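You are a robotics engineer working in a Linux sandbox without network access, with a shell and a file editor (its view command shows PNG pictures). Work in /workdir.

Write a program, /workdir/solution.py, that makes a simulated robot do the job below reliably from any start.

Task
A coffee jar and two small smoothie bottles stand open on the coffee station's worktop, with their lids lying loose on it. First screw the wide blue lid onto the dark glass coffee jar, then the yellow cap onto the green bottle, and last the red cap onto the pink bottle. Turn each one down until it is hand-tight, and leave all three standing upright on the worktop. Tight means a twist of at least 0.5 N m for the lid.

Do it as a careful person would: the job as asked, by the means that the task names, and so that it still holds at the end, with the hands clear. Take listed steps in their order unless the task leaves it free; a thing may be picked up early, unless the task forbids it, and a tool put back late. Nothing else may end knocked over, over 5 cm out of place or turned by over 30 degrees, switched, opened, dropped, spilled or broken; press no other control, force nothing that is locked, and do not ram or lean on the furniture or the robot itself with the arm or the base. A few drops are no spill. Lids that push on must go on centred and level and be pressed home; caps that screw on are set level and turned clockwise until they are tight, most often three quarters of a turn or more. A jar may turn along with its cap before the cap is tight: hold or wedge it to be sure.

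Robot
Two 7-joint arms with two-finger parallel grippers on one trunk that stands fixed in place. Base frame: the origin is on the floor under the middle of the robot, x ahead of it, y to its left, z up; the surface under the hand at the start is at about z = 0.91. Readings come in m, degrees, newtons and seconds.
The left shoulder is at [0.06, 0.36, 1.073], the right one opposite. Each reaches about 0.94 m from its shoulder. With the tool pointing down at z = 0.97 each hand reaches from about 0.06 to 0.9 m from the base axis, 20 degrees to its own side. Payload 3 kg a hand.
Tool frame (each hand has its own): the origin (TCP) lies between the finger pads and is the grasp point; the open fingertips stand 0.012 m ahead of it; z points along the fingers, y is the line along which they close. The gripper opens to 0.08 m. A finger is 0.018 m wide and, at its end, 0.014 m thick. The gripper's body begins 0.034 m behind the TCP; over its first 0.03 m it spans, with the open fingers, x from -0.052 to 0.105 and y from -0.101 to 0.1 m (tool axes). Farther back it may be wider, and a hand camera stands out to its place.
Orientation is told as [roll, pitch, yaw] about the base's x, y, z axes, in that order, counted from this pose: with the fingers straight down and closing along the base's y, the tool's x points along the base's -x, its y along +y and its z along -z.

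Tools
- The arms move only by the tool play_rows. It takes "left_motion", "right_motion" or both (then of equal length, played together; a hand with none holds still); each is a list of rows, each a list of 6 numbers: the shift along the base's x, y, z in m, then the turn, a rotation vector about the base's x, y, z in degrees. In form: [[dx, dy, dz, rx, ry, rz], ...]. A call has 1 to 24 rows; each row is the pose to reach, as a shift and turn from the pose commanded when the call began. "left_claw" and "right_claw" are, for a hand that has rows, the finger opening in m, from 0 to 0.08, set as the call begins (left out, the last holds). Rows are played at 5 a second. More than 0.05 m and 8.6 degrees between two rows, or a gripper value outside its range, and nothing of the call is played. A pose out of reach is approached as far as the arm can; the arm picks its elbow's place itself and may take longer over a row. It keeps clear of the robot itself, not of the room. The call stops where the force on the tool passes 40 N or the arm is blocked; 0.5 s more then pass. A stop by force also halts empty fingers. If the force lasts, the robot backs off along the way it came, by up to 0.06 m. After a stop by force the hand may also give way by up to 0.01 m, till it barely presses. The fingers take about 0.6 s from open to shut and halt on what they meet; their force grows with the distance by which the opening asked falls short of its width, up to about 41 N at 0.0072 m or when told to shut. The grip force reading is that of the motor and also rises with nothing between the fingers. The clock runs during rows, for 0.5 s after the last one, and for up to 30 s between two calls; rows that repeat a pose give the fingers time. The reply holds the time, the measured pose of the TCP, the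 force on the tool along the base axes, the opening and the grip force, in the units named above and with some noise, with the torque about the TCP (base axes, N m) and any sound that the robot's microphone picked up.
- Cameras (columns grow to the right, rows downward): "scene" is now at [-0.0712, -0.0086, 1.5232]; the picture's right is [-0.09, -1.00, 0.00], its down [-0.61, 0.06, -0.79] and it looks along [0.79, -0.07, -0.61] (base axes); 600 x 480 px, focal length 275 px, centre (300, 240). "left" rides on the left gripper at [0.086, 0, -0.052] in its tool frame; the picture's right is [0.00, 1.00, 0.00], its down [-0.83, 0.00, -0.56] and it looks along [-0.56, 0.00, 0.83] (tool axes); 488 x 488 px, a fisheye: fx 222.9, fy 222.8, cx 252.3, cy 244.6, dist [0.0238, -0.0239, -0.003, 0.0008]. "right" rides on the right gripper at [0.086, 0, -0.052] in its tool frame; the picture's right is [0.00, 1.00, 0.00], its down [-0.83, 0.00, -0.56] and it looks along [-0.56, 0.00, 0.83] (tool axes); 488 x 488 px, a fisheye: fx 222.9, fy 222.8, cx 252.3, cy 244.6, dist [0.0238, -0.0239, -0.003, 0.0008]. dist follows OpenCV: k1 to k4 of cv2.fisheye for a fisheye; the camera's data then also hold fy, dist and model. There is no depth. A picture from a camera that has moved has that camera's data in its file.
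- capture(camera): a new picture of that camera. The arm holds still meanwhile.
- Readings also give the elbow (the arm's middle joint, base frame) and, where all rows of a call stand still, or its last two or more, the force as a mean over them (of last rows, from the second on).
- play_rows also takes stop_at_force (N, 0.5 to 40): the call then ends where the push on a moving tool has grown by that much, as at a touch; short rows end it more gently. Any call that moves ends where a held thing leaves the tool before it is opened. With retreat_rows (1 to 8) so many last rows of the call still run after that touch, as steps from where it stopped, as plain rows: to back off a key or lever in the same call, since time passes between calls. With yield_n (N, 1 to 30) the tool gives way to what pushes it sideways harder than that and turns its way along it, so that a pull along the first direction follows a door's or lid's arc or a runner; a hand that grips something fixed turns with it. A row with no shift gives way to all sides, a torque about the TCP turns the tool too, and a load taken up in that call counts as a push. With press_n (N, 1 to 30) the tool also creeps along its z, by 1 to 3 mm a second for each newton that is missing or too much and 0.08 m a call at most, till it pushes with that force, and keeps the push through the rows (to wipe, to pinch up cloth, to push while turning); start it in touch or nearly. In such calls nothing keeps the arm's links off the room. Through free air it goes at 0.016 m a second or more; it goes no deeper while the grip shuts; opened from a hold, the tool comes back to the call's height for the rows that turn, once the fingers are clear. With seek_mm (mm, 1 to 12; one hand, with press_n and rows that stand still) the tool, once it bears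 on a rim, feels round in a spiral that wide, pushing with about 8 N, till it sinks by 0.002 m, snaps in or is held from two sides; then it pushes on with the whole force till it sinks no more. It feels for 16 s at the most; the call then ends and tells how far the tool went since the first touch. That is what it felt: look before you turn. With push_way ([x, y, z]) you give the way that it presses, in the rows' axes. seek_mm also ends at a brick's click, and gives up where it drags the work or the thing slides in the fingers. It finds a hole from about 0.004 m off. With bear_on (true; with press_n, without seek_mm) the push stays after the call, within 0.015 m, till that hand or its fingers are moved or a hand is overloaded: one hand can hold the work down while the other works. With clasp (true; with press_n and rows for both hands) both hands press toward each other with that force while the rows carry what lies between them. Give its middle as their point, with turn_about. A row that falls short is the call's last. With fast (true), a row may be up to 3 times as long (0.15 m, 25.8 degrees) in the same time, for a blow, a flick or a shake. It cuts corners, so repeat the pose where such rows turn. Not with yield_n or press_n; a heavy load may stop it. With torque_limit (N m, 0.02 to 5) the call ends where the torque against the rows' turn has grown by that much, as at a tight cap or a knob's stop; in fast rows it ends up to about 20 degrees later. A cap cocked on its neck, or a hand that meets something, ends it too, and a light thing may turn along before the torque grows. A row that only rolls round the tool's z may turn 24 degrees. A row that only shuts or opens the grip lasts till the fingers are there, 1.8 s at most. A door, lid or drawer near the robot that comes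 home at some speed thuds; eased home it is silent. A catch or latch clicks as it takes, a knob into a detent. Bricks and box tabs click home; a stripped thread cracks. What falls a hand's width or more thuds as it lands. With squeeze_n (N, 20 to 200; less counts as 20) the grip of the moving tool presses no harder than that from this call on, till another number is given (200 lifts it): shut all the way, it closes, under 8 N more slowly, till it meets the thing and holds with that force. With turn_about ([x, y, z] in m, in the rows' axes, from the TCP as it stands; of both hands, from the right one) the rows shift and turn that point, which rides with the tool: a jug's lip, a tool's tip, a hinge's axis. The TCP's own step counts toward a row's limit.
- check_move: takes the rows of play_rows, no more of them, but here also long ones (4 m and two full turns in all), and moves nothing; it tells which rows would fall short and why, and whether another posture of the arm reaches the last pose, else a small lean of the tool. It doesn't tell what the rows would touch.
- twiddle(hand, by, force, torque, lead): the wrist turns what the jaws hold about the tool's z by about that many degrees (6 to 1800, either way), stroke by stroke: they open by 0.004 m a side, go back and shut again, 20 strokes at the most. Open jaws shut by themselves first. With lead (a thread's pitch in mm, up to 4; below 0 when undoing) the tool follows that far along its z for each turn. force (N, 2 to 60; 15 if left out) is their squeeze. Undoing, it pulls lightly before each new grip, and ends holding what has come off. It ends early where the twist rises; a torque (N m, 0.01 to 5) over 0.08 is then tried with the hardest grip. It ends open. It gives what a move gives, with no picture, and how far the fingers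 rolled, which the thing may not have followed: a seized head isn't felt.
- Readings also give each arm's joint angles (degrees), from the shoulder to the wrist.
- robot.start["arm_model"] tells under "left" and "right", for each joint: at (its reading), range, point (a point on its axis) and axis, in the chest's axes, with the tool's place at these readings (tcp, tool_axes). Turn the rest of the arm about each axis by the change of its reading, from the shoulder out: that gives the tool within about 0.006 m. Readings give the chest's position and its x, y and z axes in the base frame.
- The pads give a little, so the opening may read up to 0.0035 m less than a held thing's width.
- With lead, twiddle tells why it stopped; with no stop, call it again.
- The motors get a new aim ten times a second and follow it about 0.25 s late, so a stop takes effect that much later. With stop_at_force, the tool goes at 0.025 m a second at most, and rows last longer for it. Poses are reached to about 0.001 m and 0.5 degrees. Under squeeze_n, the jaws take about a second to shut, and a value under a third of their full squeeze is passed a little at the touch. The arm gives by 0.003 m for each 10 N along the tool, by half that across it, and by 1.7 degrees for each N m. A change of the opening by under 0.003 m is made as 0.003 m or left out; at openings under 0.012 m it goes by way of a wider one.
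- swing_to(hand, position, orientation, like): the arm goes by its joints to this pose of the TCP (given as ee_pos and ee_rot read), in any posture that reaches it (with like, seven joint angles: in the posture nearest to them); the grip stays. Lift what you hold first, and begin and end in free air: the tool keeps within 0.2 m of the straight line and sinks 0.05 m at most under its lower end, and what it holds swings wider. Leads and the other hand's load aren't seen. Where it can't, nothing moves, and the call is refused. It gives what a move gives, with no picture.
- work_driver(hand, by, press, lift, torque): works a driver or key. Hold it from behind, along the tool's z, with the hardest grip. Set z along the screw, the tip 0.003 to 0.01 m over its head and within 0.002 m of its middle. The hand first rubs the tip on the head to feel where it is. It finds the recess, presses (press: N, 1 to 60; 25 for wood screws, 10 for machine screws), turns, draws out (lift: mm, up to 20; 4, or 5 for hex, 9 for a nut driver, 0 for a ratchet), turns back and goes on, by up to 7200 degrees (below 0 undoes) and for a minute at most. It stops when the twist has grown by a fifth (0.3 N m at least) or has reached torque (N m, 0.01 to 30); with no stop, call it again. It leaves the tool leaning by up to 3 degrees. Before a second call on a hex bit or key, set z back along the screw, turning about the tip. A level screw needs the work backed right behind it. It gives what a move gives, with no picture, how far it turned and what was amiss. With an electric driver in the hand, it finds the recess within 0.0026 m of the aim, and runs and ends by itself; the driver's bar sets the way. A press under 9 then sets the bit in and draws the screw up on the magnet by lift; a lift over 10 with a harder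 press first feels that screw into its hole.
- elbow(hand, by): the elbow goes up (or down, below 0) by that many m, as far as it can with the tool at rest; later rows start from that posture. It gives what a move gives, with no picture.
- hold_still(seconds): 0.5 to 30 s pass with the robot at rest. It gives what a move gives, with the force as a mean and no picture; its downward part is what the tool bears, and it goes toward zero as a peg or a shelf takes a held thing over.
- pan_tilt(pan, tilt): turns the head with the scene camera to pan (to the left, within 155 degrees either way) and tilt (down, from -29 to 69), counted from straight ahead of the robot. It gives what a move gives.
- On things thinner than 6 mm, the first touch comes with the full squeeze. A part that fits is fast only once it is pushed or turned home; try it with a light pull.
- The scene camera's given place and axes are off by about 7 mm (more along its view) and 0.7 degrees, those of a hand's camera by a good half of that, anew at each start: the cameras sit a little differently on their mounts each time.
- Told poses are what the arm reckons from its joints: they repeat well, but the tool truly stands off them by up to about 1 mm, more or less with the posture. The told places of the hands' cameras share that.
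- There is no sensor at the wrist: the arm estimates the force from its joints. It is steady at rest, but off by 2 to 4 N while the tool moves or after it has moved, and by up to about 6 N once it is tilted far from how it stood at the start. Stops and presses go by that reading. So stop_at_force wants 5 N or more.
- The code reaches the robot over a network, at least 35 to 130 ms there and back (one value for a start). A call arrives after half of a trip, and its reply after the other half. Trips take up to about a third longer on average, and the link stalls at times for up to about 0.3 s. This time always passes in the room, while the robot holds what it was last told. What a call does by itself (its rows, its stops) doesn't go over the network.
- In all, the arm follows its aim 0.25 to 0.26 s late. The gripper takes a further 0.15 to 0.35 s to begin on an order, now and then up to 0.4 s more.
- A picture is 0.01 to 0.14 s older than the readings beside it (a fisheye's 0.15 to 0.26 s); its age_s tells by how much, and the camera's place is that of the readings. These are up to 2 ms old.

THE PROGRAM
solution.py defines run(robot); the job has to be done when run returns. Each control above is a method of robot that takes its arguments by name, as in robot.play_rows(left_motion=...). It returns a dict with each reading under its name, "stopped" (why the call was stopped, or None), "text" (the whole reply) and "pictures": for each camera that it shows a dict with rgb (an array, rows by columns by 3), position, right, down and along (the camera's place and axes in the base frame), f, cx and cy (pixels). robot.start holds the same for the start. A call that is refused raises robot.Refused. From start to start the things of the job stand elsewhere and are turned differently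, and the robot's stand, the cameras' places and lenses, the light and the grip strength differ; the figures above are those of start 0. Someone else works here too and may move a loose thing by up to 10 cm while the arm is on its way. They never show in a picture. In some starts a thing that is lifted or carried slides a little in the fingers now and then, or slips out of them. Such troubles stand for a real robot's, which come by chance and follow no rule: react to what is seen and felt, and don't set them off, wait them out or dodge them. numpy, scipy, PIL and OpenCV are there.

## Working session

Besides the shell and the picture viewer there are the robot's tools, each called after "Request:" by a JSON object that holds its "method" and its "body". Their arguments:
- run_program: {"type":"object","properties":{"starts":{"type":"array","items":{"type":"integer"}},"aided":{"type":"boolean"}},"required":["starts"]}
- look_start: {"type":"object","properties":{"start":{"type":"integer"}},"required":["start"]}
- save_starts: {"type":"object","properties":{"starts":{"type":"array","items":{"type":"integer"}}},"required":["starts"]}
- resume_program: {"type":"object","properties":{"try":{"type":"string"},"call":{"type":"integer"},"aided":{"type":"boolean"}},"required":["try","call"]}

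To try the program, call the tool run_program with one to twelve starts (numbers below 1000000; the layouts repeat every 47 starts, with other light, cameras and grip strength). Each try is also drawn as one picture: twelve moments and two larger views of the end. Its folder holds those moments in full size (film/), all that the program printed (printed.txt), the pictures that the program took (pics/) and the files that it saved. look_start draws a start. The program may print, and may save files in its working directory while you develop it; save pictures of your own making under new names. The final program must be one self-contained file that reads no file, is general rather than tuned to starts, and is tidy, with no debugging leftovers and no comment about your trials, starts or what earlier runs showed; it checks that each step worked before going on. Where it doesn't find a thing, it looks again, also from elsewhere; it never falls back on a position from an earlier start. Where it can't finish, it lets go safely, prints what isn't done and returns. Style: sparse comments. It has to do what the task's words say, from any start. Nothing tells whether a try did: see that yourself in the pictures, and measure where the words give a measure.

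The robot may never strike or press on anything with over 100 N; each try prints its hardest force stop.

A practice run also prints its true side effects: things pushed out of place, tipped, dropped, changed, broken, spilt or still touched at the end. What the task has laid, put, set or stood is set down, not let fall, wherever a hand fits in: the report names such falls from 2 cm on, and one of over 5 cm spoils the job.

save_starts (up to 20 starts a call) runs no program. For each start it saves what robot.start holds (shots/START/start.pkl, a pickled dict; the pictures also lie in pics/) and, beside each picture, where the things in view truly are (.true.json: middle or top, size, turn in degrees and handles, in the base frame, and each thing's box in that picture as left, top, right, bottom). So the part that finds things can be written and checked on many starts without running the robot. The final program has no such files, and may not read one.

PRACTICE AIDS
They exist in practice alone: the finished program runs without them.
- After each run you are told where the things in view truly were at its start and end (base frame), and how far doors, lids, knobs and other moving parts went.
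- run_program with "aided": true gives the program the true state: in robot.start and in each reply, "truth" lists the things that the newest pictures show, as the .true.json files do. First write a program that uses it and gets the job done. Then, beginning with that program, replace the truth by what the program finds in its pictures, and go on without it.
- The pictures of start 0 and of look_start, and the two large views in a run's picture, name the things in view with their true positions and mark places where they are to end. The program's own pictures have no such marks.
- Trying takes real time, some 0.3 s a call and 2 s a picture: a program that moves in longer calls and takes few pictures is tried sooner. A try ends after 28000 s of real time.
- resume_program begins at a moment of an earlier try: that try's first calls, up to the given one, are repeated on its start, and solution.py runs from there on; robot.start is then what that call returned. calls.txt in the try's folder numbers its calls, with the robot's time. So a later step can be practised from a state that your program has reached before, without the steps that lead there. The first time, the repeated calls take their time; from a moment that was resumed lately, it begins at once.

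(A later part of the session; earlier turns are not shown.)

Request:
{"method": "run_program", "body": {"starts": [30,9,17,25,1], "aided": true}}

```text
start 30: the program crashed; ended at 84 s after 37 calls; force stops 0; side effects: none; picture: runs/025_start30/film.png
truly, at the start (base frame, m): coffee jar middle [0.681, -0.106, 0.991], turned 92.0 degrees; smoothie bottle middle [0.652, 0.076, 0.984], turned -131.0 degrees; smoothie bottle middle [0.677, 0.213, 0.984], turned -107.0 degrees; lid middle [0.58, 0.15, 0.917], turned 90.0 degrees; slice of bread middle [0.626, 0.36, 0.923]; lid middle [0.59, -0.17, 0.923], turned 90.0 degrees; side plate middle [0.625, 0.36, 0.92], turned 90.0 degrees; lid middle [0.58, -0.04, 0.917], turned 90.0 degrees; coffee pod middle [0.64, 0.48, 0.928], turned -90.0 degrees; pod coffee brewer lid middle [0.866, 0.295, 1.156], turned to -0.0 degrees (shut 0.0, open 100.0); coffee pod middle [0.62, 0.54, 0.928], turned -90.0 degrees
truly, at the end (base frame, m): coffee jar middle [0.681, -0.106, 0.991], turned 92.0 degrees; smoothie bottle middle [0.652, 0.076, 0.984], turned -131.0 degrees; smoothie bottle middle [0.677, 0.213, 0.984], turned -107.0 degrees; sugar bowl lid middle [0.785, 0.075, 0.986], turned 90.0 degrees; lid middle [0.58, 0.15, 0.917], turned 90.0 degrees; sugar bowl middle [0.785, 0.075, 0.942], turned 90.0 degrees; lid middle [0.58, -0.04, 0.917], turned 90.0 degrees; pod coffee brewer lid middle [0.866, 0.295, 1.156], turned to -0.0 degrees (shut 0.0, open 100.0); lid middle [0.59, -0.17, 0.923], turned 90.0 degrees; kettle lid middle [0.937, -0.065, 1.125], turned to -0.0 degrees (shut 0.0, open 82.0); kettle switch middle [0.839, -0.117, 0.948], turned to 0.0 degrees (shut 0.0, open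 14.0); slice of bread middle [0.626, 0.36, 0.923]; side plate middle [0.625, 0.36, 0.92], turned 90.0 degrees; kettle middle [0.936, -0.093, 1.024], turned -90.0 degrees; pod coffee brewer brew button middle [0.966, 0.255, 1.147], slid to -0.0 (shut 0.0, open 0.003); brewer water tank middle [0.989, 0.168, 1.007], turned 90.0 degrees
truly, parts that move: pod coffee brewer lid turns from 0 (shut) to 100 (open) degrees: -0 at the start, -0 to -0 on the way, -0 at the end; toaster browning dial turns from 0 (shut) to 250 (open) degrees: 100 at the start, 100 to 100 on the way, 100 at the end; toaster lever slides from 0 (shut) to 76 (open) mm: -0 at the start, -0 to -0 on the way, -0 at the end; pod coffee brewer power button slides from 0 (shut) to 3 (open) mm: -0 at the start, -0 to -0 on the way, -0 at the end; pod coffee brewer brew button slides from 0 (shut) to 3 (open) mm: -0 at the start, -0 to -0 on the way, -0 at the end; toaster cancel button slides from 0 (shut) to 2 (open) mm: -0 at the start, -0 to -0 on the way, -0 at the end; kettle lid turns from 0 (shut) to 82 (open) degrees: -0 at the start, -0 to -0 on the way, -0 at the end; kettle switch turns from 0 (shut) to 14 (open) degrees: 0 at the start, 0 to 0 on the way, 0 at the end
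Traceback (most recent call last):
  File "solution.py", line 1187, in run
    job.close(job.left()[0])
    ~~~~~~~~~^^^^^^^^^^^^^^^
  File "solution.py", line 1142, in close
    plan = self.arrange(vessel)
  File "solution.py", line 998, in arrange
    self.carry(first or plan.carry)
    ~~~~~~~~~~^^^^^^^^^^^^^^^^^^^^^
  File "solution.py", line 977, in carry
    self.take(hand, thing, rot)
    ~~~~~~~~~^^^^^^^^^^^^^^^^^^
  File "solution.py", line 949, in take
    thing.xy = self.eyes.confirm(hand, thing)
               ~~~~~~~~~~~~~~~~~^^^^^^^^^^^^^
  File "solution.py", line 869, in confirm
    seen = self.sighting(view, thing)
  File "solution.py", line 858, in sighting
    self.L(thing, 'sight', 1000 * (seen.xy - thing.xy), colour, bare, isinstance(thing, Cap) and hollowness(view, seen)) #D
    ~~~~~~^^^^^^^^^^^^^^^^^^^^^^^^^^^^^^^^^^^^^^^^^^^^^^^^^^^^^^^^^^^^^^^^^^^^^^^^^^^^^^^^^^^^^^^^^^^^^^^^^^^^^^^^^^^^^^
  File "solution.py", line 1208, in <lambda>
    Eyes.L = lambda self, thing, *a: print('     eyes', self.count, thing.name[:3], (thing.xy * 1000).round(1), *[np.round(v, 2) if not isinstance(v, str) else v for v in a], '' if len(a) > 1 else 'second %.2f' % self.chart.second)
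                                                                                                                  ~~~~~~~~^^^^^^
numpy._core._exceptions._UFuncOutputCastingError: Cannot cast ufunc 'multiply' output from dtype('float64') to dtype('bool') with casting rule 'same_kind'

start 9: the program crashed; ended at 75 s after 37 calls; force stops 0; side effects: none; picture: runs/025_start9/film.png
truly, at the start (base frame, m): coffee jar middle [0.793, -0.112, 0.991], turned 91.0 degrees; smoothie bottle middle [0.664, 0.034, 0.984], turned -14.0 degrees; smoothie bottle middle [0.749, 0.178, 0.984], turned -15.0 degrees; pod coffee brewer lid middle [0.866, 0.245, 1.156], turned to -0.0 degrees (shut 0.0, open 100.0); slice of bread middle [0.625, 0.311, 0.923]; side plate middle [0.625, 0.31, 0.92], turned 90.0 degrees; coffee pod middle [0.64, 0.43, 0.928], turned -90.0 degrees; pod coffee brewer power button middle [0.966, 0.285, 1.147], slid to -0.0 (shut 0.0, open 0.003); pod coffee brewer brew button middle [0.966, 0.205, 1.147], slid to -0.0 (shut 0.0, open 0.003); lid middle [0.58, 0.1, 0.917], turned 90.0 degrees; lid middle [0.59, -0.22, 0.923], turned 90.0 degrees; toaster browning dial middle [0.807, 0.42, 0.948], turned to 100.0 degrees (shut 0.0, open 250.0); coffee pod middle [0.62, 0.49, 0.928], turned -90.0 degrees; sugar bowl lid middle [0.785, 0.025, 0.986], turned 90.0 degrees; pod coffee brewer middle [0.928, 0.188, 1.027], turned -90.0 degrees; toaster lever middle [0.917, 0.45, 1.036], slid to -0.0 (shut 0.0, open 0.076)
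truly, at the end (base frame, m): coffee jar middle [0.793, -0.112, 0.991], turned 91.0 degrees; smoothie bottle middle [0.664, 0.034, 0.984], turned -14.0 degrees; smoothie bottle middle [0.749, 0.178, 0.984], turned -15.0 degrees; kettle lid middle [0.937, -0.115, 1.125], turned to -0.0 degrees (shut 0.0, open 82.0); kettle switch middle [0.84, -0.167, 0.948], turned to 0.0 degrees (shut 0.0, open 14.0); kettle middle [0.936, -0.143, 1.024], turned -90.0 degrees; sugar bowl lid middle [0.785, 0.025, 0.986], turned 90.0 degrees; sugar bowl middle [0.785, 0.025, 0.942], turned 90.0 degrees; kettle base middle [0.936, -0.112, 0.921], turned -90.0 degrees; lid middle [0.58, -0.09, 0.917], turned 90.0 degrees; lid middle [0.59, -0.22, 0.923], turned 90.0 degrees; brewer water tank middle [0.989, 0.118, 1.007], turned 90.0 degrees; lid middle [0.58, 0.1, 0.917], turned 90.0 degrees; pod coffee brewer brew button middle [0.966, 0.205, 1.147], slid to -0.0 (shut 0.0, open 0.003); coffee pod middle [0.62, 0.49, 0.928], turned -90.0 degrees; pod coffee brewer lid middle [0.866, 0.245, 1.156], turned to -0.0 degrees (shut 0.0, open 100.0)
truly, parts that move: pod coffee brewer lid turns from 0 (shut) to 100 (open) degrees: -0 at the start, -0 to -0 on the way, -0 at the end; pod coffee brewer power button slides from 0 (shut) to 3 (open) mm: -0 at the start, -0 to -0 on the way, -0 at the end; pod coffee brewer brew button slides from 0 (shut) to 3 (open) mm: -0 at the start, -0 to -0 on the way, -0 at the end; toaster browning dial turns from 0 (shut) to 250 (open) degrees: 100 at the start, 100 to 100 on the way, 100 at the end; toaster lever slides from 0 (shut) to 76 (open) mm: -0 at the start, -0 to -0 on the way, -0 at the end; toaster cancel button slides from 0 (shut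) to 2 (open) mm: -0 at the start, -0 to -0 on the way, -0 at the end; kettle lid turns from 0 (shut) to 82 (open) degrees: -0 at the start, -0 to -0 on the way, -0 at the end; kettle switch turns from 0 (shut) to 14 (open) degrees: 0 at the start, 0 to 0 on the way, 0 at the end
Traceback (most recent call last):
  File "solution.py", line 1187, in run
    job.close(job.left()[0])
    ~~~~~~~~~^^^^^^^^^^^^^^^
  File "solution.py", line 1142, in close
    plan = self.arrange(vessel)
  File "solution.py", line 998, in arrange
    self.carry(first or plan.carry)
    ~~~~~~~~~~^^^^^^^^^^^^^^^^^^^^^
  File "solution.py", line 977, in carry
    self.take(hand, thing, rot)
    ~~~~~~~~~^^^^^^^^^^^^^^^^^^
  File "solution.py", line 949, in take
    thing.xy = self.eyes.confirm(hand, thing)
               ~~~~~~~~~~~~~~~~~^^^^^^^^^^^^^
  File "solution.py", line 869, in confirm
    seen = self.sighting(view, thing)
  File "solution.py", line 858, in sighting
    self.L(thing, 'sight', 1000 * (seen.xy - thing.xy), colour, bare, isinstance(thing, Cap) and hollowness(view, seen)) #D
    ~~~~~~^^^^^^^^^^^^^^^^^^^^^^^^^^^^^^^^^^^^^^^^^^^^^^^^^^^^^^^^^^^^^^^^^^^^^^^^^^^^^^^^^^^^^^^^^^^^^^^^^^^^^^^^^^^^^^
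  File "solution.py", line 1208, in <lambda>
    Eyes.L = lambda self, thing, *a: print('     eyes', self.count, thing.name[:3], (thing.xy * 1000).round(1), *[np.round(v, 2) if not isinstance(v, str) else v for v in a], '' if len(a) > 1 else 'second %.2f' % self.chart.second)
                                                                                                                  ~~~~~~~~^^^^^^
numpy._core._exceptions._UFuncOutputCastingError: Cannot cast ufunc 'multiply' output from dtype('float64') to dtype('bool') with casting rule 'same_kind'

start 17: the program crashed; ended at 80 s after 38 calls; force stops 0; side effects: none; picture: runs/025_start17/film.png
truly, at the start (base frame, m): coffee jar middle [0.727, -0.177, 0.991], turned -94.0 degrees; smoothie bottle middle [0.735, -0.071, 0.984], turned 170.0 degrees; smoothie bottle middle [0.804, 0.304, 0.984], turned -73.0 degrees; slice of bread middle [0.676, 0.261, 0.923]; pod coffee brewer lid middle [0.916, 0.195, 1.156], turned to -0.0 degrees (shut 0.0, open 100.0); side plate middle [0.675, 0.26, 0.92], turned 90.0 degrees; lid middle [0.64, -0.27, 0.923], turned 90.0 degrees; coffee pod middle [0.69, 0.38, 0.928], turned -90.0 degrees; coffee pod middle [0.67, 0.44, 0.928], turned -90.0 degrees; lid middle [0.63, -0.14, 0.917], turned 90.0 degrees; lid middle [0.63, 0.05, 0.917], turned 90.0 degrees; toaster browning dial middle [0.857, 0.37, 0.948], turned to 100.0 degrees (shut 0.0, open 250.0); kettle lid middle [0.987, -0.165, 1.125], turned to -0.0 degrees (shut 0.0, open 82.0)
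truly, at the end (base frame, m): coffee jar middle [0.727, -0.177, 0.991], turned -94.0 degrees; smoothie bottle middle [0.735, -0.071, 0.984], turned 170.0 degrees; smoothie bottle middle [0.804, 0.304, 0.984], turned -73.0 degrees; sugar bowl lid middle [0.835, -0.025, 0.986], turned 90.0 degrees; sugar bowl middle [0.835, -0.025, 0.942], turned 90.0 degrees; lid middle [0.63, -0.14, 0.917], turned 90.0 degrees; lid middle [0.63, 0.05, 0.917], turned 90.0 degrees; kettle lid middle [0.987, -0.165, 1.125], turned to -0.0 degrees (shut 0.0, open 82.0); kettle switch middle [0.89, -0.217, 0.948], turned to 0.0 degrees (shut 0.0, open 14.0); lid middle [0.64, -0.27, 0.923], turned 90.0 degrees; kettle middle [0.986, -0.193, 1.024], turned -90.0 degrees; pod coffee brewer lid middle [0.916, 0.195, 1.156], turned to -0.0 degrees (shut 0.0, open 100.0); kettle base middle [0.986, -0.162, 0.921], turned -90.0 degrees; brewer water tank middle [1.039, 0.068, 1.007], turned 90.0 degrees; pod coffee brewer brew button middle [1.016, 0.155, 1.147], slid to -0.0 (shut 0.0, open 0.003); slice of bread middle [0.676, 0.261, 0.923]
truly, parts that move: pod coffee brewer lid turns from 0 (shut) to 100 (open) degrees: -0 at the start, -0 to -0 on the way, -0 at the end; toaster browning dial turns from 0 (shut) to 250 (open) degrees: 100 at the start, 100 to 100 on the way, 100 at the end; kettle lid turns from 0 (shut) to 82 (open) degrees: -0 at the start, -0 to -0 on the way, -0 at the end; toaster lever slides from 0 (shut) to 76 (open) mm: -0 at the start, -0 to -0 on the way, -0 at the end; pod coffee brewer power button slides from 0 (shut) to 3 (open) mm: -0 at the start, -0 to -0 on the way, -0 at the end; pod coffee brewer brew button slides from 0 (shut) to 3 (open) mm: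 -0 at the start, -0 to -0 on the way, -0 at the end; toaster cancel button slides from 0 (shut) to 2 (open) mm: -0 at the start, -0 to -0 on the way, -0 at the end; kettle switch turns from 0 (shut) to 14 (open) degrees: 0 at the start, 0 to 0 on the way, 0 at the end
Traceback (most recent call last):
  File "solution.py", line 1187, in run
    job.close(job.left()[0])
    ~~~~~~~~~^^^^^^^^^^^^^^^
  File "solution.py", line 1142, in close
    plan = self.arrange(vessel)
  File "solution.py", line 998, in arrange
    self.carry(first or plan.carry)
    ~~~~~~~~~~^^^^^^^^^^^^^^^^^^^^^
  File "solution.py", line 977, in carry
    self.take(hand, thing, rot)
    ~~~~~~~~~^^^^^^^^^^^^^^^^^^
  File "solution.py", line 949, in take
    thing.xy = self.eyes.confirm(hand, thing)
               ~~~~~~~~~~~~~~~~~^^^^^^^^^^^^^
  File "solution.py", line 869, in confirm
    seen = self.sighting(view, thing)
  File "solution.py", line 858, in sighting
    self.L(thing, 'sight', 1000 * (seen.xy - thing.xy), colour, bare, isinstance(thing, Cap) and hollowness(view, seen)) #D
    ~~~~~~^^^^^^^^^^^^^^^^^^^^^^^^^^^^^^^^^^^^^^^^^^^^^^^^^^^^^^^^^^^^^^^^^^^^^^^^^^^^^^^^^^^^^^^^^^^^^^^^^^^^^^^^^^^^^^
  File "solution.py", line 1208, in <lambda>
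    Eyes.L = lambda self, thing, *a: print('     eyes', self.count, thing.name[:3], (thing.xy * 1000).round(1), *[np.round(v, 2) if not isinstance(v, str) else v for v in a], '' if len(a) > 1 else 'second %.2f' % self.chart.second)
                                                                                                                  ~~~~~~~~^^^^^^
numpy._core._exceptions._UFuncOutputCastingError: Cannot cast ufunc 'multiply' output from dtype('float64') to dtype('bool') with casting rule 'same_kind'

start 25: the program crashed; ended at 83 s after 37 calls; force stops 0; side effects: none; picture: runs/025_start25/film.png
truly, at the start (base frame, m): coffee jar middle [0.803, -0.128, 0.991], turned 57.0 degrees; smoothie bottle middle [0.62, 0.05, 0.984], turned 28.0 degrees; smoothie bottle middle [0.725, 0.199, 0.984], turned 65.0 degrees; lid middle [0.64, -0.17, 0.923], turned 90.0 degrees; lid middle [0.63, 0.15, 0.917], turned 90.0 degrees; pod coffee brewer lid middle [0.915, 0.295, 1.156], turned to -0.0 degrees (shut 0.0, open 100.0); lid middle [0.63, -0.04, 0.917], turned 90.0 degrees; slice of bread middle [0.675, 0.361, 0.923]; side plate middle [0.675, 0.36, 0.92], turned 90.0 degrees; sugar bowl lid middle [0.835, 0.075, 0.986], turned 90.0 degrees; sugar bowl middle [0.835, 0.075, 0.942], turned 90.0 degrees; coffee pod middle [0.69, 0.48, 0.928], turned -90.0 degrees; kettle switch middle [0.889, -0.117, 0.948], turned to 0.0 degrees (shut 0.0, open 14.0); pod coffee brewer brew button middle [1.016, 0.255, 1.147], slid to -0.0 (shut 0.0, open 0.003); kettle lid middle [0.987, -0.065, 1.125], turned to -0.0 degrees (shut 0.0, open 82.0); coffee pod middle [0.67, 0.54, 0.928], turned -90.0 degrees
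truly, at the end (base frame, m): coffee jar middle [0.803, -0.128, 0.991], turned 57.0 degrees; smoothie bottle middle [0.62, 0.05, 0.984], turned 28.0 degrees; smoothie bottle middle [0.725, 0.199, 0.984], turned 65.0 degrees; lid middle [0.63, -0.04, 0.917], turned 90.0 degrees; lid middle [0.63, 0.15, 0.917], turned 90.0 degrees; sugar bowl lid middle [0.835, 0.075, 0.986], turned 90.0 degrees; sugar bowl middle [0.835, 0.075, 0.942], turned 90.0 degrees; lid middle [0.64, -0.17, 0.923], turned 90.0 degrees; slice of bread middle [0.675, 0.361, 0.923]; side plate middle [0.675, 0.36, 0.92], turned 90.0 degrees; kettle lid middle [0.987, -0.065, 1.125], turned to -0.0 degrees (shut 0.0, open 82.0); pod coffee brewer lid middle [0.915, 0.295, 1.156], turned to -0.0 degrees (shut 0.0, open 100.0); kettle middle [0.986, -0.093, 1.024], turned -90.0 degrees; kettle base middle [0.986, -0.062, 0.921], turned -90.0 degrees; top coffee station drawer middle [0.812, 0.28, 0.787], slid to 0.0 (shut 0.0, open 0.475)
truly, parts that move: pod coffee brewer lid turns from 0 (shut) to 100 (open) degrees: -0 at the start, -0 to -0 on the way, -0 at the end; kettle switch turns from 0 (shut) to 14 (open) degrees: 0 at the start, 0 to 0 on the way, 0 at the end; pod coffee brewer brew button slides from 0 (shut) to 3 (open) mm: -0 at the start, -0 to -0 on the way, -0 at the end; kettle lid turns from 0 (shut) to 82 (open) degrees: -0 at the start, -0 to -0 on the way, -0 at the end; toaster browning dial turns from 0 (shut) to 250 (open) degrees: 100 at the start, 100 to 100 on the way, 100 at the end; toaster lever slides from 0 (shut) to 76 (open) mm: -0 at the start, -0 to -0 on the way, -0 at the end; pod coffee brewer power button slides from 0 (shut) to 3 (open) mm: -0 at the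 start, -0 to -0 on the way, -0 at the end; toaster cancel button slides from 0 (shut) to 2 (open) mm: -0 at the start, -0 to -0 on the way, -0 at the end
Traceback (most recent call last):
  File "solution.py", line 1187, in run
    job.close(job.left()[0])
    ~~~~~~~~~^^^^^^^^^^^^^^^
  File "solution.py", line 1142, in close
    plan = self.arrange(vessel)
  File "solution.py", line 998, in arrange
    self.carry(first or plan.carry)
    ~~~~~~~~~~^^^^^^^^^^^^^^^^^^^^^
  File "solution.py", line 977, in carry
    self.take(hand, thing, rot)
    ~~~~~~~~~^^^^^^^^^^^^^^^^^^
  File "solution.py", line 949, in take
    thing.xy = self.eyes.confirm(hand, thing)
               ~~~~~~~~~~~~~~~~~^^^^^^^^^^^^^
  File "solution.py", line 869, in confirm
    seen = self.sighting(view, thing)
  File "solution.py", line 858, in sighting
    self.L(thing, 'sight', 1000 * (seen.xy - thing.xy), colour, bare, isinstance(thing, Cap) and hollowness(view, seen)) #D
    ~~~~~~^^^^^^^^^^^^^^^^^^^^^^^^^^^^^^^^^^^^^^^^^^^^^^^^^^^^^^^^^^^^^^^^^^^^^^^^^^^^^^^^^^^^^^^^^^^^^^^^^^^^^^^^^^^^^^
  File "solution.py", line 1208, in <lambda>
    Eyes.L = lambda self, thing, *a: print('     eyes', self.count, thing.name[:3], (thing.xy * 1000).round(1), *[np.round(v, 2) if not isinstance(v, str) else v for v in a], '' if len(a) > 1 else 'second %.2f' % self.chart.second)
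                                                                                                                  ~~~~~~~~^^^^^^
numpy._core._exceptions._UFuncOutputCastingError: Cannot cast ufunc 'multiply' output from dtype('float64') to dtype('bool') with casting rule 'same_kind'

start 1: the program crashed; ended at 82 s after 37 calls; force stops 0; side effects: none; picture: runs/025_start1/film.png
truly, at the start (base frame, m): coffee jar middle [0.833, -0.283, 0.991], turned 28.0 degrees; smoothie bottle middle [0.719, -0.06, 0.984], turned -137.0 degrees; smoothie bottle middle [0.787, 0.03, 0.984], turned 14.0 degrees; lid middle [0.69, -0.27, 0.923], turned 90.0 degrees; lid middle [0.68, -0.14, 0.917], turned 90.0 degrees; lid middle [0.68, 0.05, 0.917], turned 90.0 degrees
truly, at the end (base frame, m): coffee jar middle [0.833, -0.283, 0.991], turned 28.0 degrees; smoothie bottle middle [0.719, -0.06, 0.984], turned -137.0 degrees; smoothie bottle middle [0.787, 0.03, 0.984], turned 14.0 degrees; sugar bowl lid middle [0.885, -0.025, 0.986], turned 90.0 degrees; sugar bowl middle [0.885, -0.025, 0.942], turned 90.0 degrees; lid middle [0.68, 0.05, 0.917], turned 90.0 degrees; pod coffee brewer lid middle [0.966, 0.195, 1.156], turned to -0.0 degrees (shut 0.0, open 100.0); lid middle [0.68, -0.14, 0.917], turned 90.0 degrees; pod coffee brewer brew button middle [1.066, 0.155, 1.147], slid to -0.0 (shut 0.0, open 0.003); slice of bread middle [0.726, 0.26, 0.923]; side plate middle [0.725, 0.26, 0.92], turned 90.0 degrees; kettle lid middle [1.037, -0.165, 1.125], turned to -0.0 degrees (shut 0.0, open 82.0); brewer water tank middle [1.089, 0.068, 1.007], turned 90.0 degrees; pod coffee brewer middle [1.029, 0.138, 1.027], turned -90.0 degrees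; kettle switch middle [0.939, -0.217, 0.948], turned to 0.0 degrees (shut 0.0, open 14.0); pod coffee brewer power button middle [1.066, 0.235, 1.147], slid to -0.0 (shut 0.0, open 0.003)
truly, parts that move: pod coffee brewer lid turns from 0 (shut) to 100 (open) degrees: -0 at the start, -0 to -0 on the way, -0 at the end; toaster browning dial turns from 0 (shut) to 250 (open) degrees: 100 at the start, 100 to 100 on the way, 100 at the end; toaster lever slides from 0 (shut) to 76 (open) mm: -0 at the start, -0 to -0 on the way, -0 at the end; toaster cancel button slides from 0 (shut) to 2 (open) mm: -0 at the start, -0 to -0 on the way, -0 at the end; pod coffee brewer power button slides from 0 (shut) to 3 (open) mm: -0 at the start, -0 to -0 on the way, -0 at the end; pod coffee brewer brew button slides from 0 (shut) to 3 (open) mm: -0 at the start, -0 to -0 on the way, -0 at the end; kettle lid turns from 0 (shut) to 82 (open) degrees: -0 at the start, -0 to -0 on the way, -0 at the end; kettle switch turns from 0 (shut) to 14 (open) degrees: 0 at the start, 0 to 0 on the way, 0 at the end
Traceback (most recent call last):
  File "solution.py", line 1187, in run
    job.close(job.left()[0])
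    ~~~~~~~~~^^^^^^^^^^^^^^^
  File "solution.py", line 1142, in close
    plan = self.arrange(vessel)
  File "solution.py", line 998, in arrange
    self.carry(first or plan.carry)
    ~~~~~~~~~~^^^^^^^^^^^^^^^^^^^^^
  File "solution.py", line 977, in carry
    self.take(hand, thing, rot)
    ~~~~~~~~~^^^^^^^^^^^^^^^^^^
  File "solution.py", line 949, in take
    thing.xy = self.eyes.confirm(hand, thing)
               ~~~~~~~~~~~~~~~~~^^^^^^^^^^^^^
  File "solution.py", line 869, in confirm
    seen = self.sighting(view, thing)
  File "solution.py", line 858, in sighting
    self.L(thing, 'sight', 1000 * (seen.xy - thing.xy), colour, bare, isinstance(thing, Cap) and hollowness(view, seen)) #D
    ~~~~~~^^^^^^^^^^^^^^^^^^^^^^^^^^^^^^^^^^^^^^^^^^^^^^^^^^^^^^^^^^^^^^^^^^^^^^^^^^^^^^^^^^^^^^^^^^^^^^^^^^^^^^^^^^^^^^
  File "solution.py", line 1208, in <lambda>
    Eyes.L = lambda self, thing, *a: print('     eyes', self.count, thing.name[:3], (thing.xy * 1000).round(1), *[np.round(v, 2) if not isinstance(v, str) else v for v in a], '' if len(a) > 1 else 'second %.2f' % self.chart.second)
                                                                                                                  ~~~~~~~~^^^^^^
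numpy._core._exceptions._UFuncOutputCastingError: Cannot cast ufunc 'multiply' output from dtype('float64') to dtype('bool') with casting rule 'same_kind'
```

```bash
cd /workdir; ls dev runs | head -120
```

```text
dev:
base.py
build.py
cam.py
d_log.py
d_trutheyes.py
e1.py
e2.py
e3.py
e4.py
e5.py
e6.py
ikt.py
lay.py
lk.py
log.py
m.png
m2.png
mont.py
mont2.py
o1.txt
o2.txt
old_p4.py
p_0head.py
p_1view.py
p_2plan.py
p_3eyes.py
p_4job.py
plan.py
show.py
t1.py
t10.py
t11.py
t12.py
t13.py
t14.py
t15.py
t16.py
t17.py
t2.py
t3.py
t4.py
t5.py
t6.py
t7.py
t8.py
t9.py
truthmap.py
vt.py
x1.py
x2.py
x3.py
x4.py

runs:
004_start3
005_start30
006_start30
007_start30
008_start25
009_start25
009_start30
010_start1
010_start14
010_start17
010_start2
010_start28
010_start29
010_start3
010_start9
011_start3
012_start3
013_start3
014_start25
014_start3
015_start25
015_start3
016_start3
017_start25
018_start3
019_start25
019_start3
020_start1
020_start25
020_start3
020_start30
021_start1
022_start1
023_start17
023_start30
023_start9
024_start17
024_start30
024_start8
025_start1
025_start17
025_start25
025_start30
025_start9
```

```bash
cd /workdir; cat dev/p_0head.py; cat dev/d_log.py; cat dev/build.py
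```

```text
"""Screws the lid onto the coffee jar and the caps onto the two smoothie bottles.

Each vessel is brought to a clear spot near the worktop's front edge. There one hand sets the cap
on and turns it, while the other holds the vessel from the side and feels the twist.
"""
import copy
import itertools
import warnings
from collections import namedtuple

import cv2
import numpy as np
from scipy import sparse
from scipy.optimize import least_squares
from scipy.sparse.csgraph import dijkstra
from scipy.spatial.transform import Rotation

TOP = 0.91
OPEN = 0.08
SIDE = {"left": 1, "right": -1}
TOOL_DOWN = np.diag([-1.0, 1.0, -1.0])
UP = np.array([0.0, 0.0, 1.0])

# tiers: stacked cylinders (radius, top); grip: height of a grip from above; width: the opening there;
# profile: (height, radius) from the bottom up
Shape = namedtuple("Shape", "tiers grip width profile")
JAR_BODY = ((0, 0.033), (0.006, 0.0365), (0.062, 0.0367), (0.085, 0.04), (0.11, 0.04), (0.131, 0.03))
BOTTLE_BODY = ((0, 0.025), (0.004, 0.028), (0.085, 0.028), (0.12, 0.018), (0.126, 0.017), (0.127, 0.02), (0.134, 0.02))
JAR = Shape(((0.040, 0.125), (0.031, 0.163)), 0.152, 0.060, (*JAR_BODY, (0.163, 0.03)))
BOTTLE = Shape(((0.028, 0.11), (0.021, 0.148)), 0.146, 0.034, (*BOTTLE_BODY, (0.135, 0.017), (0.148, 0.017)))
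LID = Shape(((0.033, 0.026),), 0.018, 0.0652, ((0, 0.033), (0.026, 0.033)))
CAP = Shape(((0.0205, 0.015),), 0.0138, 0.0394, ((0, 0.0205), (0.015, 0.0205)))
SHUT_JAR = Shape(((0.040, 0.125), (0.033, 0.167)), 0.159, 0.0652, (*JAR_BODY, (0.14, 0.03), (0.141, 0.033), (0.167, 0.033)))
SHUT_BOTTLE = Shape(((0.028, 0.11), (0.021, 0.152)), 0.148, 0.0394, (*BOTTLE_BODY, (0.137, 0.0205), (0.152, 0.0205)))

# waist: the opening in the side grip; back: how far before the axis that grip is; sink: from the rim to the thread
Kind = namedtuple("Kind", "open shut waist back sink")
JARS = Kind(JAR, SHUT_JAR, 0.0734, 0.008, 0.0193)
BOTTLES = Kind(BOTTLE, SHUT_BOTTLE, 0.0526, 0.002, 0.0083)

# hue: in degrees, give or take spread; saturation: at least; brightness: at most, as a share of the worktop's
Tint = namedtuple("Tint", "hue spread saturation brightness")
DARK, GREEN, PINK = Tint(15, 16, 0.22, 0.68), Tint(75, 20, 0.4, 99), Tint(-4, 11, 0.4, 99)
BLUE, YELLOW, RED = Tint(220, 15, 0.4, 99), Tint(44, 10, 0.65, 99), Tint(2, 8, 0.65, 99)

HOLD_HEIGHT = 0.062


class Setback(Exception):
    """A step did not work; the job goes on from a fresh look."""


class Thing:
    def __init__(self, name, shape, tint):
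        self.name, self.shape, self.tint, self.xy = name, shape, tint, None

    def at(self, xy):
        """A copy that stands there."""
        other = copy.copy(self)
        other.xy = xy
        return other

    @property
    def radius(self):
        return self.shape.tiers[0][0]

    @property
    def height(self):
        return self.shape.tiers[-1][1]


class Cap(Thing):
    upside_down = False


class Vessel(Thing):
    def __init__(self, name, kind, tint, cap):
        super().__init__(name, kind.open, tint)
        self.kind, self.cap, self.turned, self.tight = kind, cap, 0, False

    @property
    def capped(self):
        return self.shape is self.kind.shut


def standing(vessels):
    """The vessels, and the caps that lie on the worktop."""
    return vessels + [vessel.cap for vessel in vessels if not vessel.capped]


def turn(vector):
    return cv2.Rodrigues(np.radians(np.asarray(vector, float)))[0]


def turn_between(start, end):
    return np.degrees(Rotation.from_matrix(end @ start.T).as_rotvec())


def downward(yaw, lean=0.0):
    """Fingers down; with lean they point that far away from the camera's side."""
    return turn([0, 0, yaw]) @ turn([0, -lean, 0]) @ TOOL_DOWN


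def level(heading):
    """Fingers level along the heading, camera on top."""
    return downward(heading, 90) @ turn([0, 0, 180])


def unit(degrees):
    return np.stack([np.cos(np.radians(degrees)), np.sin(np.radians(degrees))], axis=-1)


def norm(vectors):
    return np.linalg.norm(vectors, axis=-1)


def above(xy, height):
    """Points at that height over the worktop."""
    xy = np.asarray(xy, float)
    return np.concatenate([xy, np.broadcast_to(TOP + height, xy.shape[:-1])[..., None]], axis=-1)


def spanned(*ends):
    """Points on the edges of a convex body with rectangular ends (x from, x to, y from, y to, z)."""
    corners = np.array([(x, y, end[4]) for end in ends for x in end[:2] for y in end[2:4]])
    a, b = np.triu_indices(len(corners), 1)
    return np.linspace(corners[a], corners[b], 24).reshape(-1, 3)


def gripper(opening):
    """The gripper as convex parts in the tool frame."""
    inner = opening / 2
    finger = spanned((-0.009, 0.009, inner, inner + 0.014, 0.012), (-0.012, 0.012, inner, inner + 0.045, -0.034))
    body = spanned((-0.052, 0.105, -0.101, 0.101, -0.034), (-0.052, 0.105, -0.101, 0.101, -0.13))
    return [body, finger, finger * [1, -1, 1]]


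class Chain:
    """Kinematics of one arm."""

    def __init__(self, start, name):
        model = start["arm_model"][name]
        chest = np.array(start["chest axes"], float).T
        origin = np.array(start["chest position"], float)
        self.zero = np.array(model["at"], float)
        self.limits = np.array(model["range"], float)
        self.points = np.array(model["point"]) @ chest.T + origin
        self.axes = np.array(model["axis"]) @ chest.T
        self.axes /= norm(self.axes)[:, None]
        self.tcp = chest @ model["tcp"] + origin
        self.tool = chest @ np.array(model["tool_axes"]).T
        self.shoulder = self.points[0]

    def forward(self, joints):
        rot, shift, points, axes = np.eye(3), np.zeros(3), [], []
        for point, axis, angle in zip(self.points, self.axes, joints - self.zero):
            point, axis = rot @ point + shift, rot @ axis
            step = turn(axis * angle)
            rot, shift = step @ rot, step @ (shift - point) + point
            points.append(point)
            axes.append(axis)
        return rot @ self.tcp + shift, rot @ self.tool, np.array(points), np.array(axes)

    def inverse(self, pos, rot, seed, margin=8):
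        joints = np.array(seed, float)
        for _ in range(80):
            tcp, tool, points, axes = self.forward(joints)
            error = np.r_[pos - tcp, 0.3 * cv2.Rodrigues(rot @ tool.T)[0].ravel()]
            if norm(error) < 5e-4:
                return joints
            jac = np.vstack([np.cross(axes, tcp - points).T, 0.3 * axes.T])
            step = np.degrees(jac.T @ np.linalg.solve(jac @ jac.T + 4e-4 * np.eye(6), error))
            joints = np.clip(joints + step * min(1, 15 / np.abs(step).max()),
                             self.limits[:, 0] + margin, self.limits[:, 1] - margin)
        return None

    def slack(self, pos, rot):
        """How much farther the arm could stretch with the tool at these places."""
        to_flange = pos - 0.207 * rot[:, 2] - self.shoulder
        along = to_flange @ rot[:, 2]
        across = np.sqrt(np.maximum(norm(to_flange) ** 2 - along ** 2, 0))
        return 0.718 - np.hypot(along, across - 0.088)


class Hand:
    """One arm with its gripper; the readings are shared by both."""

    def __init__(self, robot, readings, name):
        self.robot, self.readings, self.name = robot, readings, name
        self.side, self.claw, self.load = SIDE[name], OPEN, None
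        self.chain = Chain(robot.start, name)

    def read(self, what):
        return np.array(self.readings[f"{self.name}_{what}"], float)

    @property
    def pos(self):
        return self.read("ee_pos")

    @property
    def rot(self):
        return Rotation.from_euler("xyz", self.read("ee_rot"), degrees=True).as_matrix() @ TOOL_DOWN

    @property
    def width(self):
        return float(self.read("gripper_width"))

    @property
    def gripping(self):
        return self.claw == 0 and self.width > 0.02

    def play(self, rows, claw=None, **options):
        options[f"{self.name}_motion"] = np.asarray(rows, float).tolist()
        if claw is not None:
            self.claw = options[f"{self.name}_claw"] = float(claw)
        self.readings.update(self.robot.play_rows(**options))
        return self.readings["stopped"]

    def follow(self, poses, step=0.035, claw=None, **options):
        """Goes through the poses on straight lines; returns why it was stopped, if it was."""
        rows, (pos, rot) = [], (self.pos, self.rot)
        for goal, attitude in poses:
            twist = turn_between(rot, attitude)
            count = max(1, int(np.ceil(max(norm(goal - pos) / step, norm(twist) / 7.5))))
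            rows += [(pos + (goal - pos) * k / count, turn(twist * k / count) @ rot) for k in range(1, count + 1)]
            pos, rot = goal, attitude
        for part in np.array_split(np.arange(len(rows)), int(np.ceil(len(rows) / 22))):
            pos, rot, (goal, attitude) = self.pos, self.rot, rows[part[-1]]
            stopped = self.play([np.r_[rows[k][0] - pos, turn_between(rot, rows[k][1])] for k in part], claw, **options)
            if stopped:
                return stopped
            if norm(goal - self.pos) > 0.008 or norm(turn_between(self.rot, attitude)) > 4:
                return "the arm fell short"
        return None

    def go(self, pos, rot=None, **options):
        return self.follow([(np.asarray(pos, float), self.rot if rot is None else rot)], **options)

    def feel(self, pos, rot=None, step=0.005, force=7):
        """A slow move that ends at a touch."""
        return self.go(pos, rot, step=step, stop_at_force=force)

    def settle(self, pos, rot):
        for _ in range(4):
            if norm(pos - self.pos) < 0.0004 and norm(turn_between(self.rot, rot)) < 0.3:
                break
            self.go(pos, rot)

    def grip(self, opening, **options):
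        self.play(np.zeros((4, 6)), opening, **options)
        return self.width

    def swing(self, pos, rot, seed):
        joints = self.chain.inverse(pos, rot, seed)
        if joints is None:
            raise Setback(f"the {self.name} arm has no posture for its next pose")
        with warnings.catch_warnings():
            warnings.simplefilter("ignore")
            angles = Rotation.from_matrix(rot @ TOOL_DOWN).as_euler("xyz", degrees=True)
        self.readings.update(self.robot.swing_to(hand=self.name, position=pos.tolist(), orientation=angles.tolist(),
                                                 like=joints.tolist()))
        return self.readings["stopped"]


import pickle
KINDS = ('lid', 'coffee jar', 'smoothie bottle')
def _T(self, tag, hand, thing):
    o = ''
    if 'truth' in hand.readings and TRUTH(tag):
        T = [t for t in hand.robot.capture(camera=hand.name)['truth'] if t['name'] in KINDS]
        o = ' '.join('%s%s y%d t%d' % (t['name'][0], np.round(1000 * (t['centre'] - hand.pos), 1), t['yaw'], t['tilt']) for t in T if norm(t['centre'][:2] - hand.pos[:2]) < 0.03)
    print('%4.0f %s %s %s p%s F%s w%.1f/%.0f %s' % (hand.readings['t'], hand.name[0], thing.name[:3], tag, np.round(hand.pos * 1000, 1), hand.read('force'), hand.width * 1000, hand.read('grasp_force'), o))
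Job.T = _T
TRUTH = lambda tag: tag.split()[0] in ('carried', 'pinpoint', 'over', 'laid', 'holds', 'tight', 'took', 'x')
np.set_printoptions(suppress=True, linewidth=200, formatter={'float': lambda v: '%g' % round(v, 4)})
Job.L = lambda self, text: print(text, end=' ')
Eyes.L = lambda self, thing, *a: print('     eyes', self.count, thing.name[:3], (thing.xy * 1000).round(1), *[np.round(v, 2) if not isinstance(v, str) else v for v in a], '' if len(a) > 1 else 'second %.2f' % self.chart.second)
Eyes.count = -1
def _look(self, hand):
    hand.readings.update(self.robot.hold_still(seconds=0.5))
    r = self.robot.capture(camera=hand.name); pic = r['pictures'][hand.name]; self.count += 1
    rd = {k: v for k, v in hand.readings.items() if k not in ('pictures', 'arm_model', 'truth', 'text')}; rd['claw'] = hand.claw
    with open('looks.pkl', 'ab') as f:
        pickle.dump(dict(cam=hand.name, pic={**pic, 'rgb': cv2.imencode('.png', pic['rgb'])[1]}, truth=r.get('truth'), rd=rd, mount=self.mounts[hand].copy(), things=[(t.name, tuple(t.shape), t.xy) for t in standing(self.vessels)]), f)
    return View(pic, self.mounts[hand], hand)
Eyes.look = _look
_log, _print = open('log.txt', 'w'), print
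def print(*a, **k):
    _print(*a, **k, file=_log, flush=True)
    if str(a[0]).startswith(('SETBACK', 'Not done')): _print(' '.join(map(str, a))[:150])
import sys,re
mode=sys.argv[1]
parts={'aided':['p_0head','p_1view','p_2plan','truthmap','d_trutheyes','p_4job','d_log'],
       'dev':['p_0head','p_1view','p_2plan','p_3eyes','p_4job','d_log'],
       'final':['p_0head','p_1view','p_2plan','p_3eyes','p_4job']}[mode]+sys.argv[2:]
s=''.join(open(f'/workdir/dev/{p}.py').read() for p in parts)
if mode=='final': s=''.join(l for l in s.splitlines(True) if not l.rstrip().endswith('#D'))
compile(s,'solution.py','exec'); open('/workdir/solution.py','w').write(s); print(len(s.splitlines()),'lines')
```

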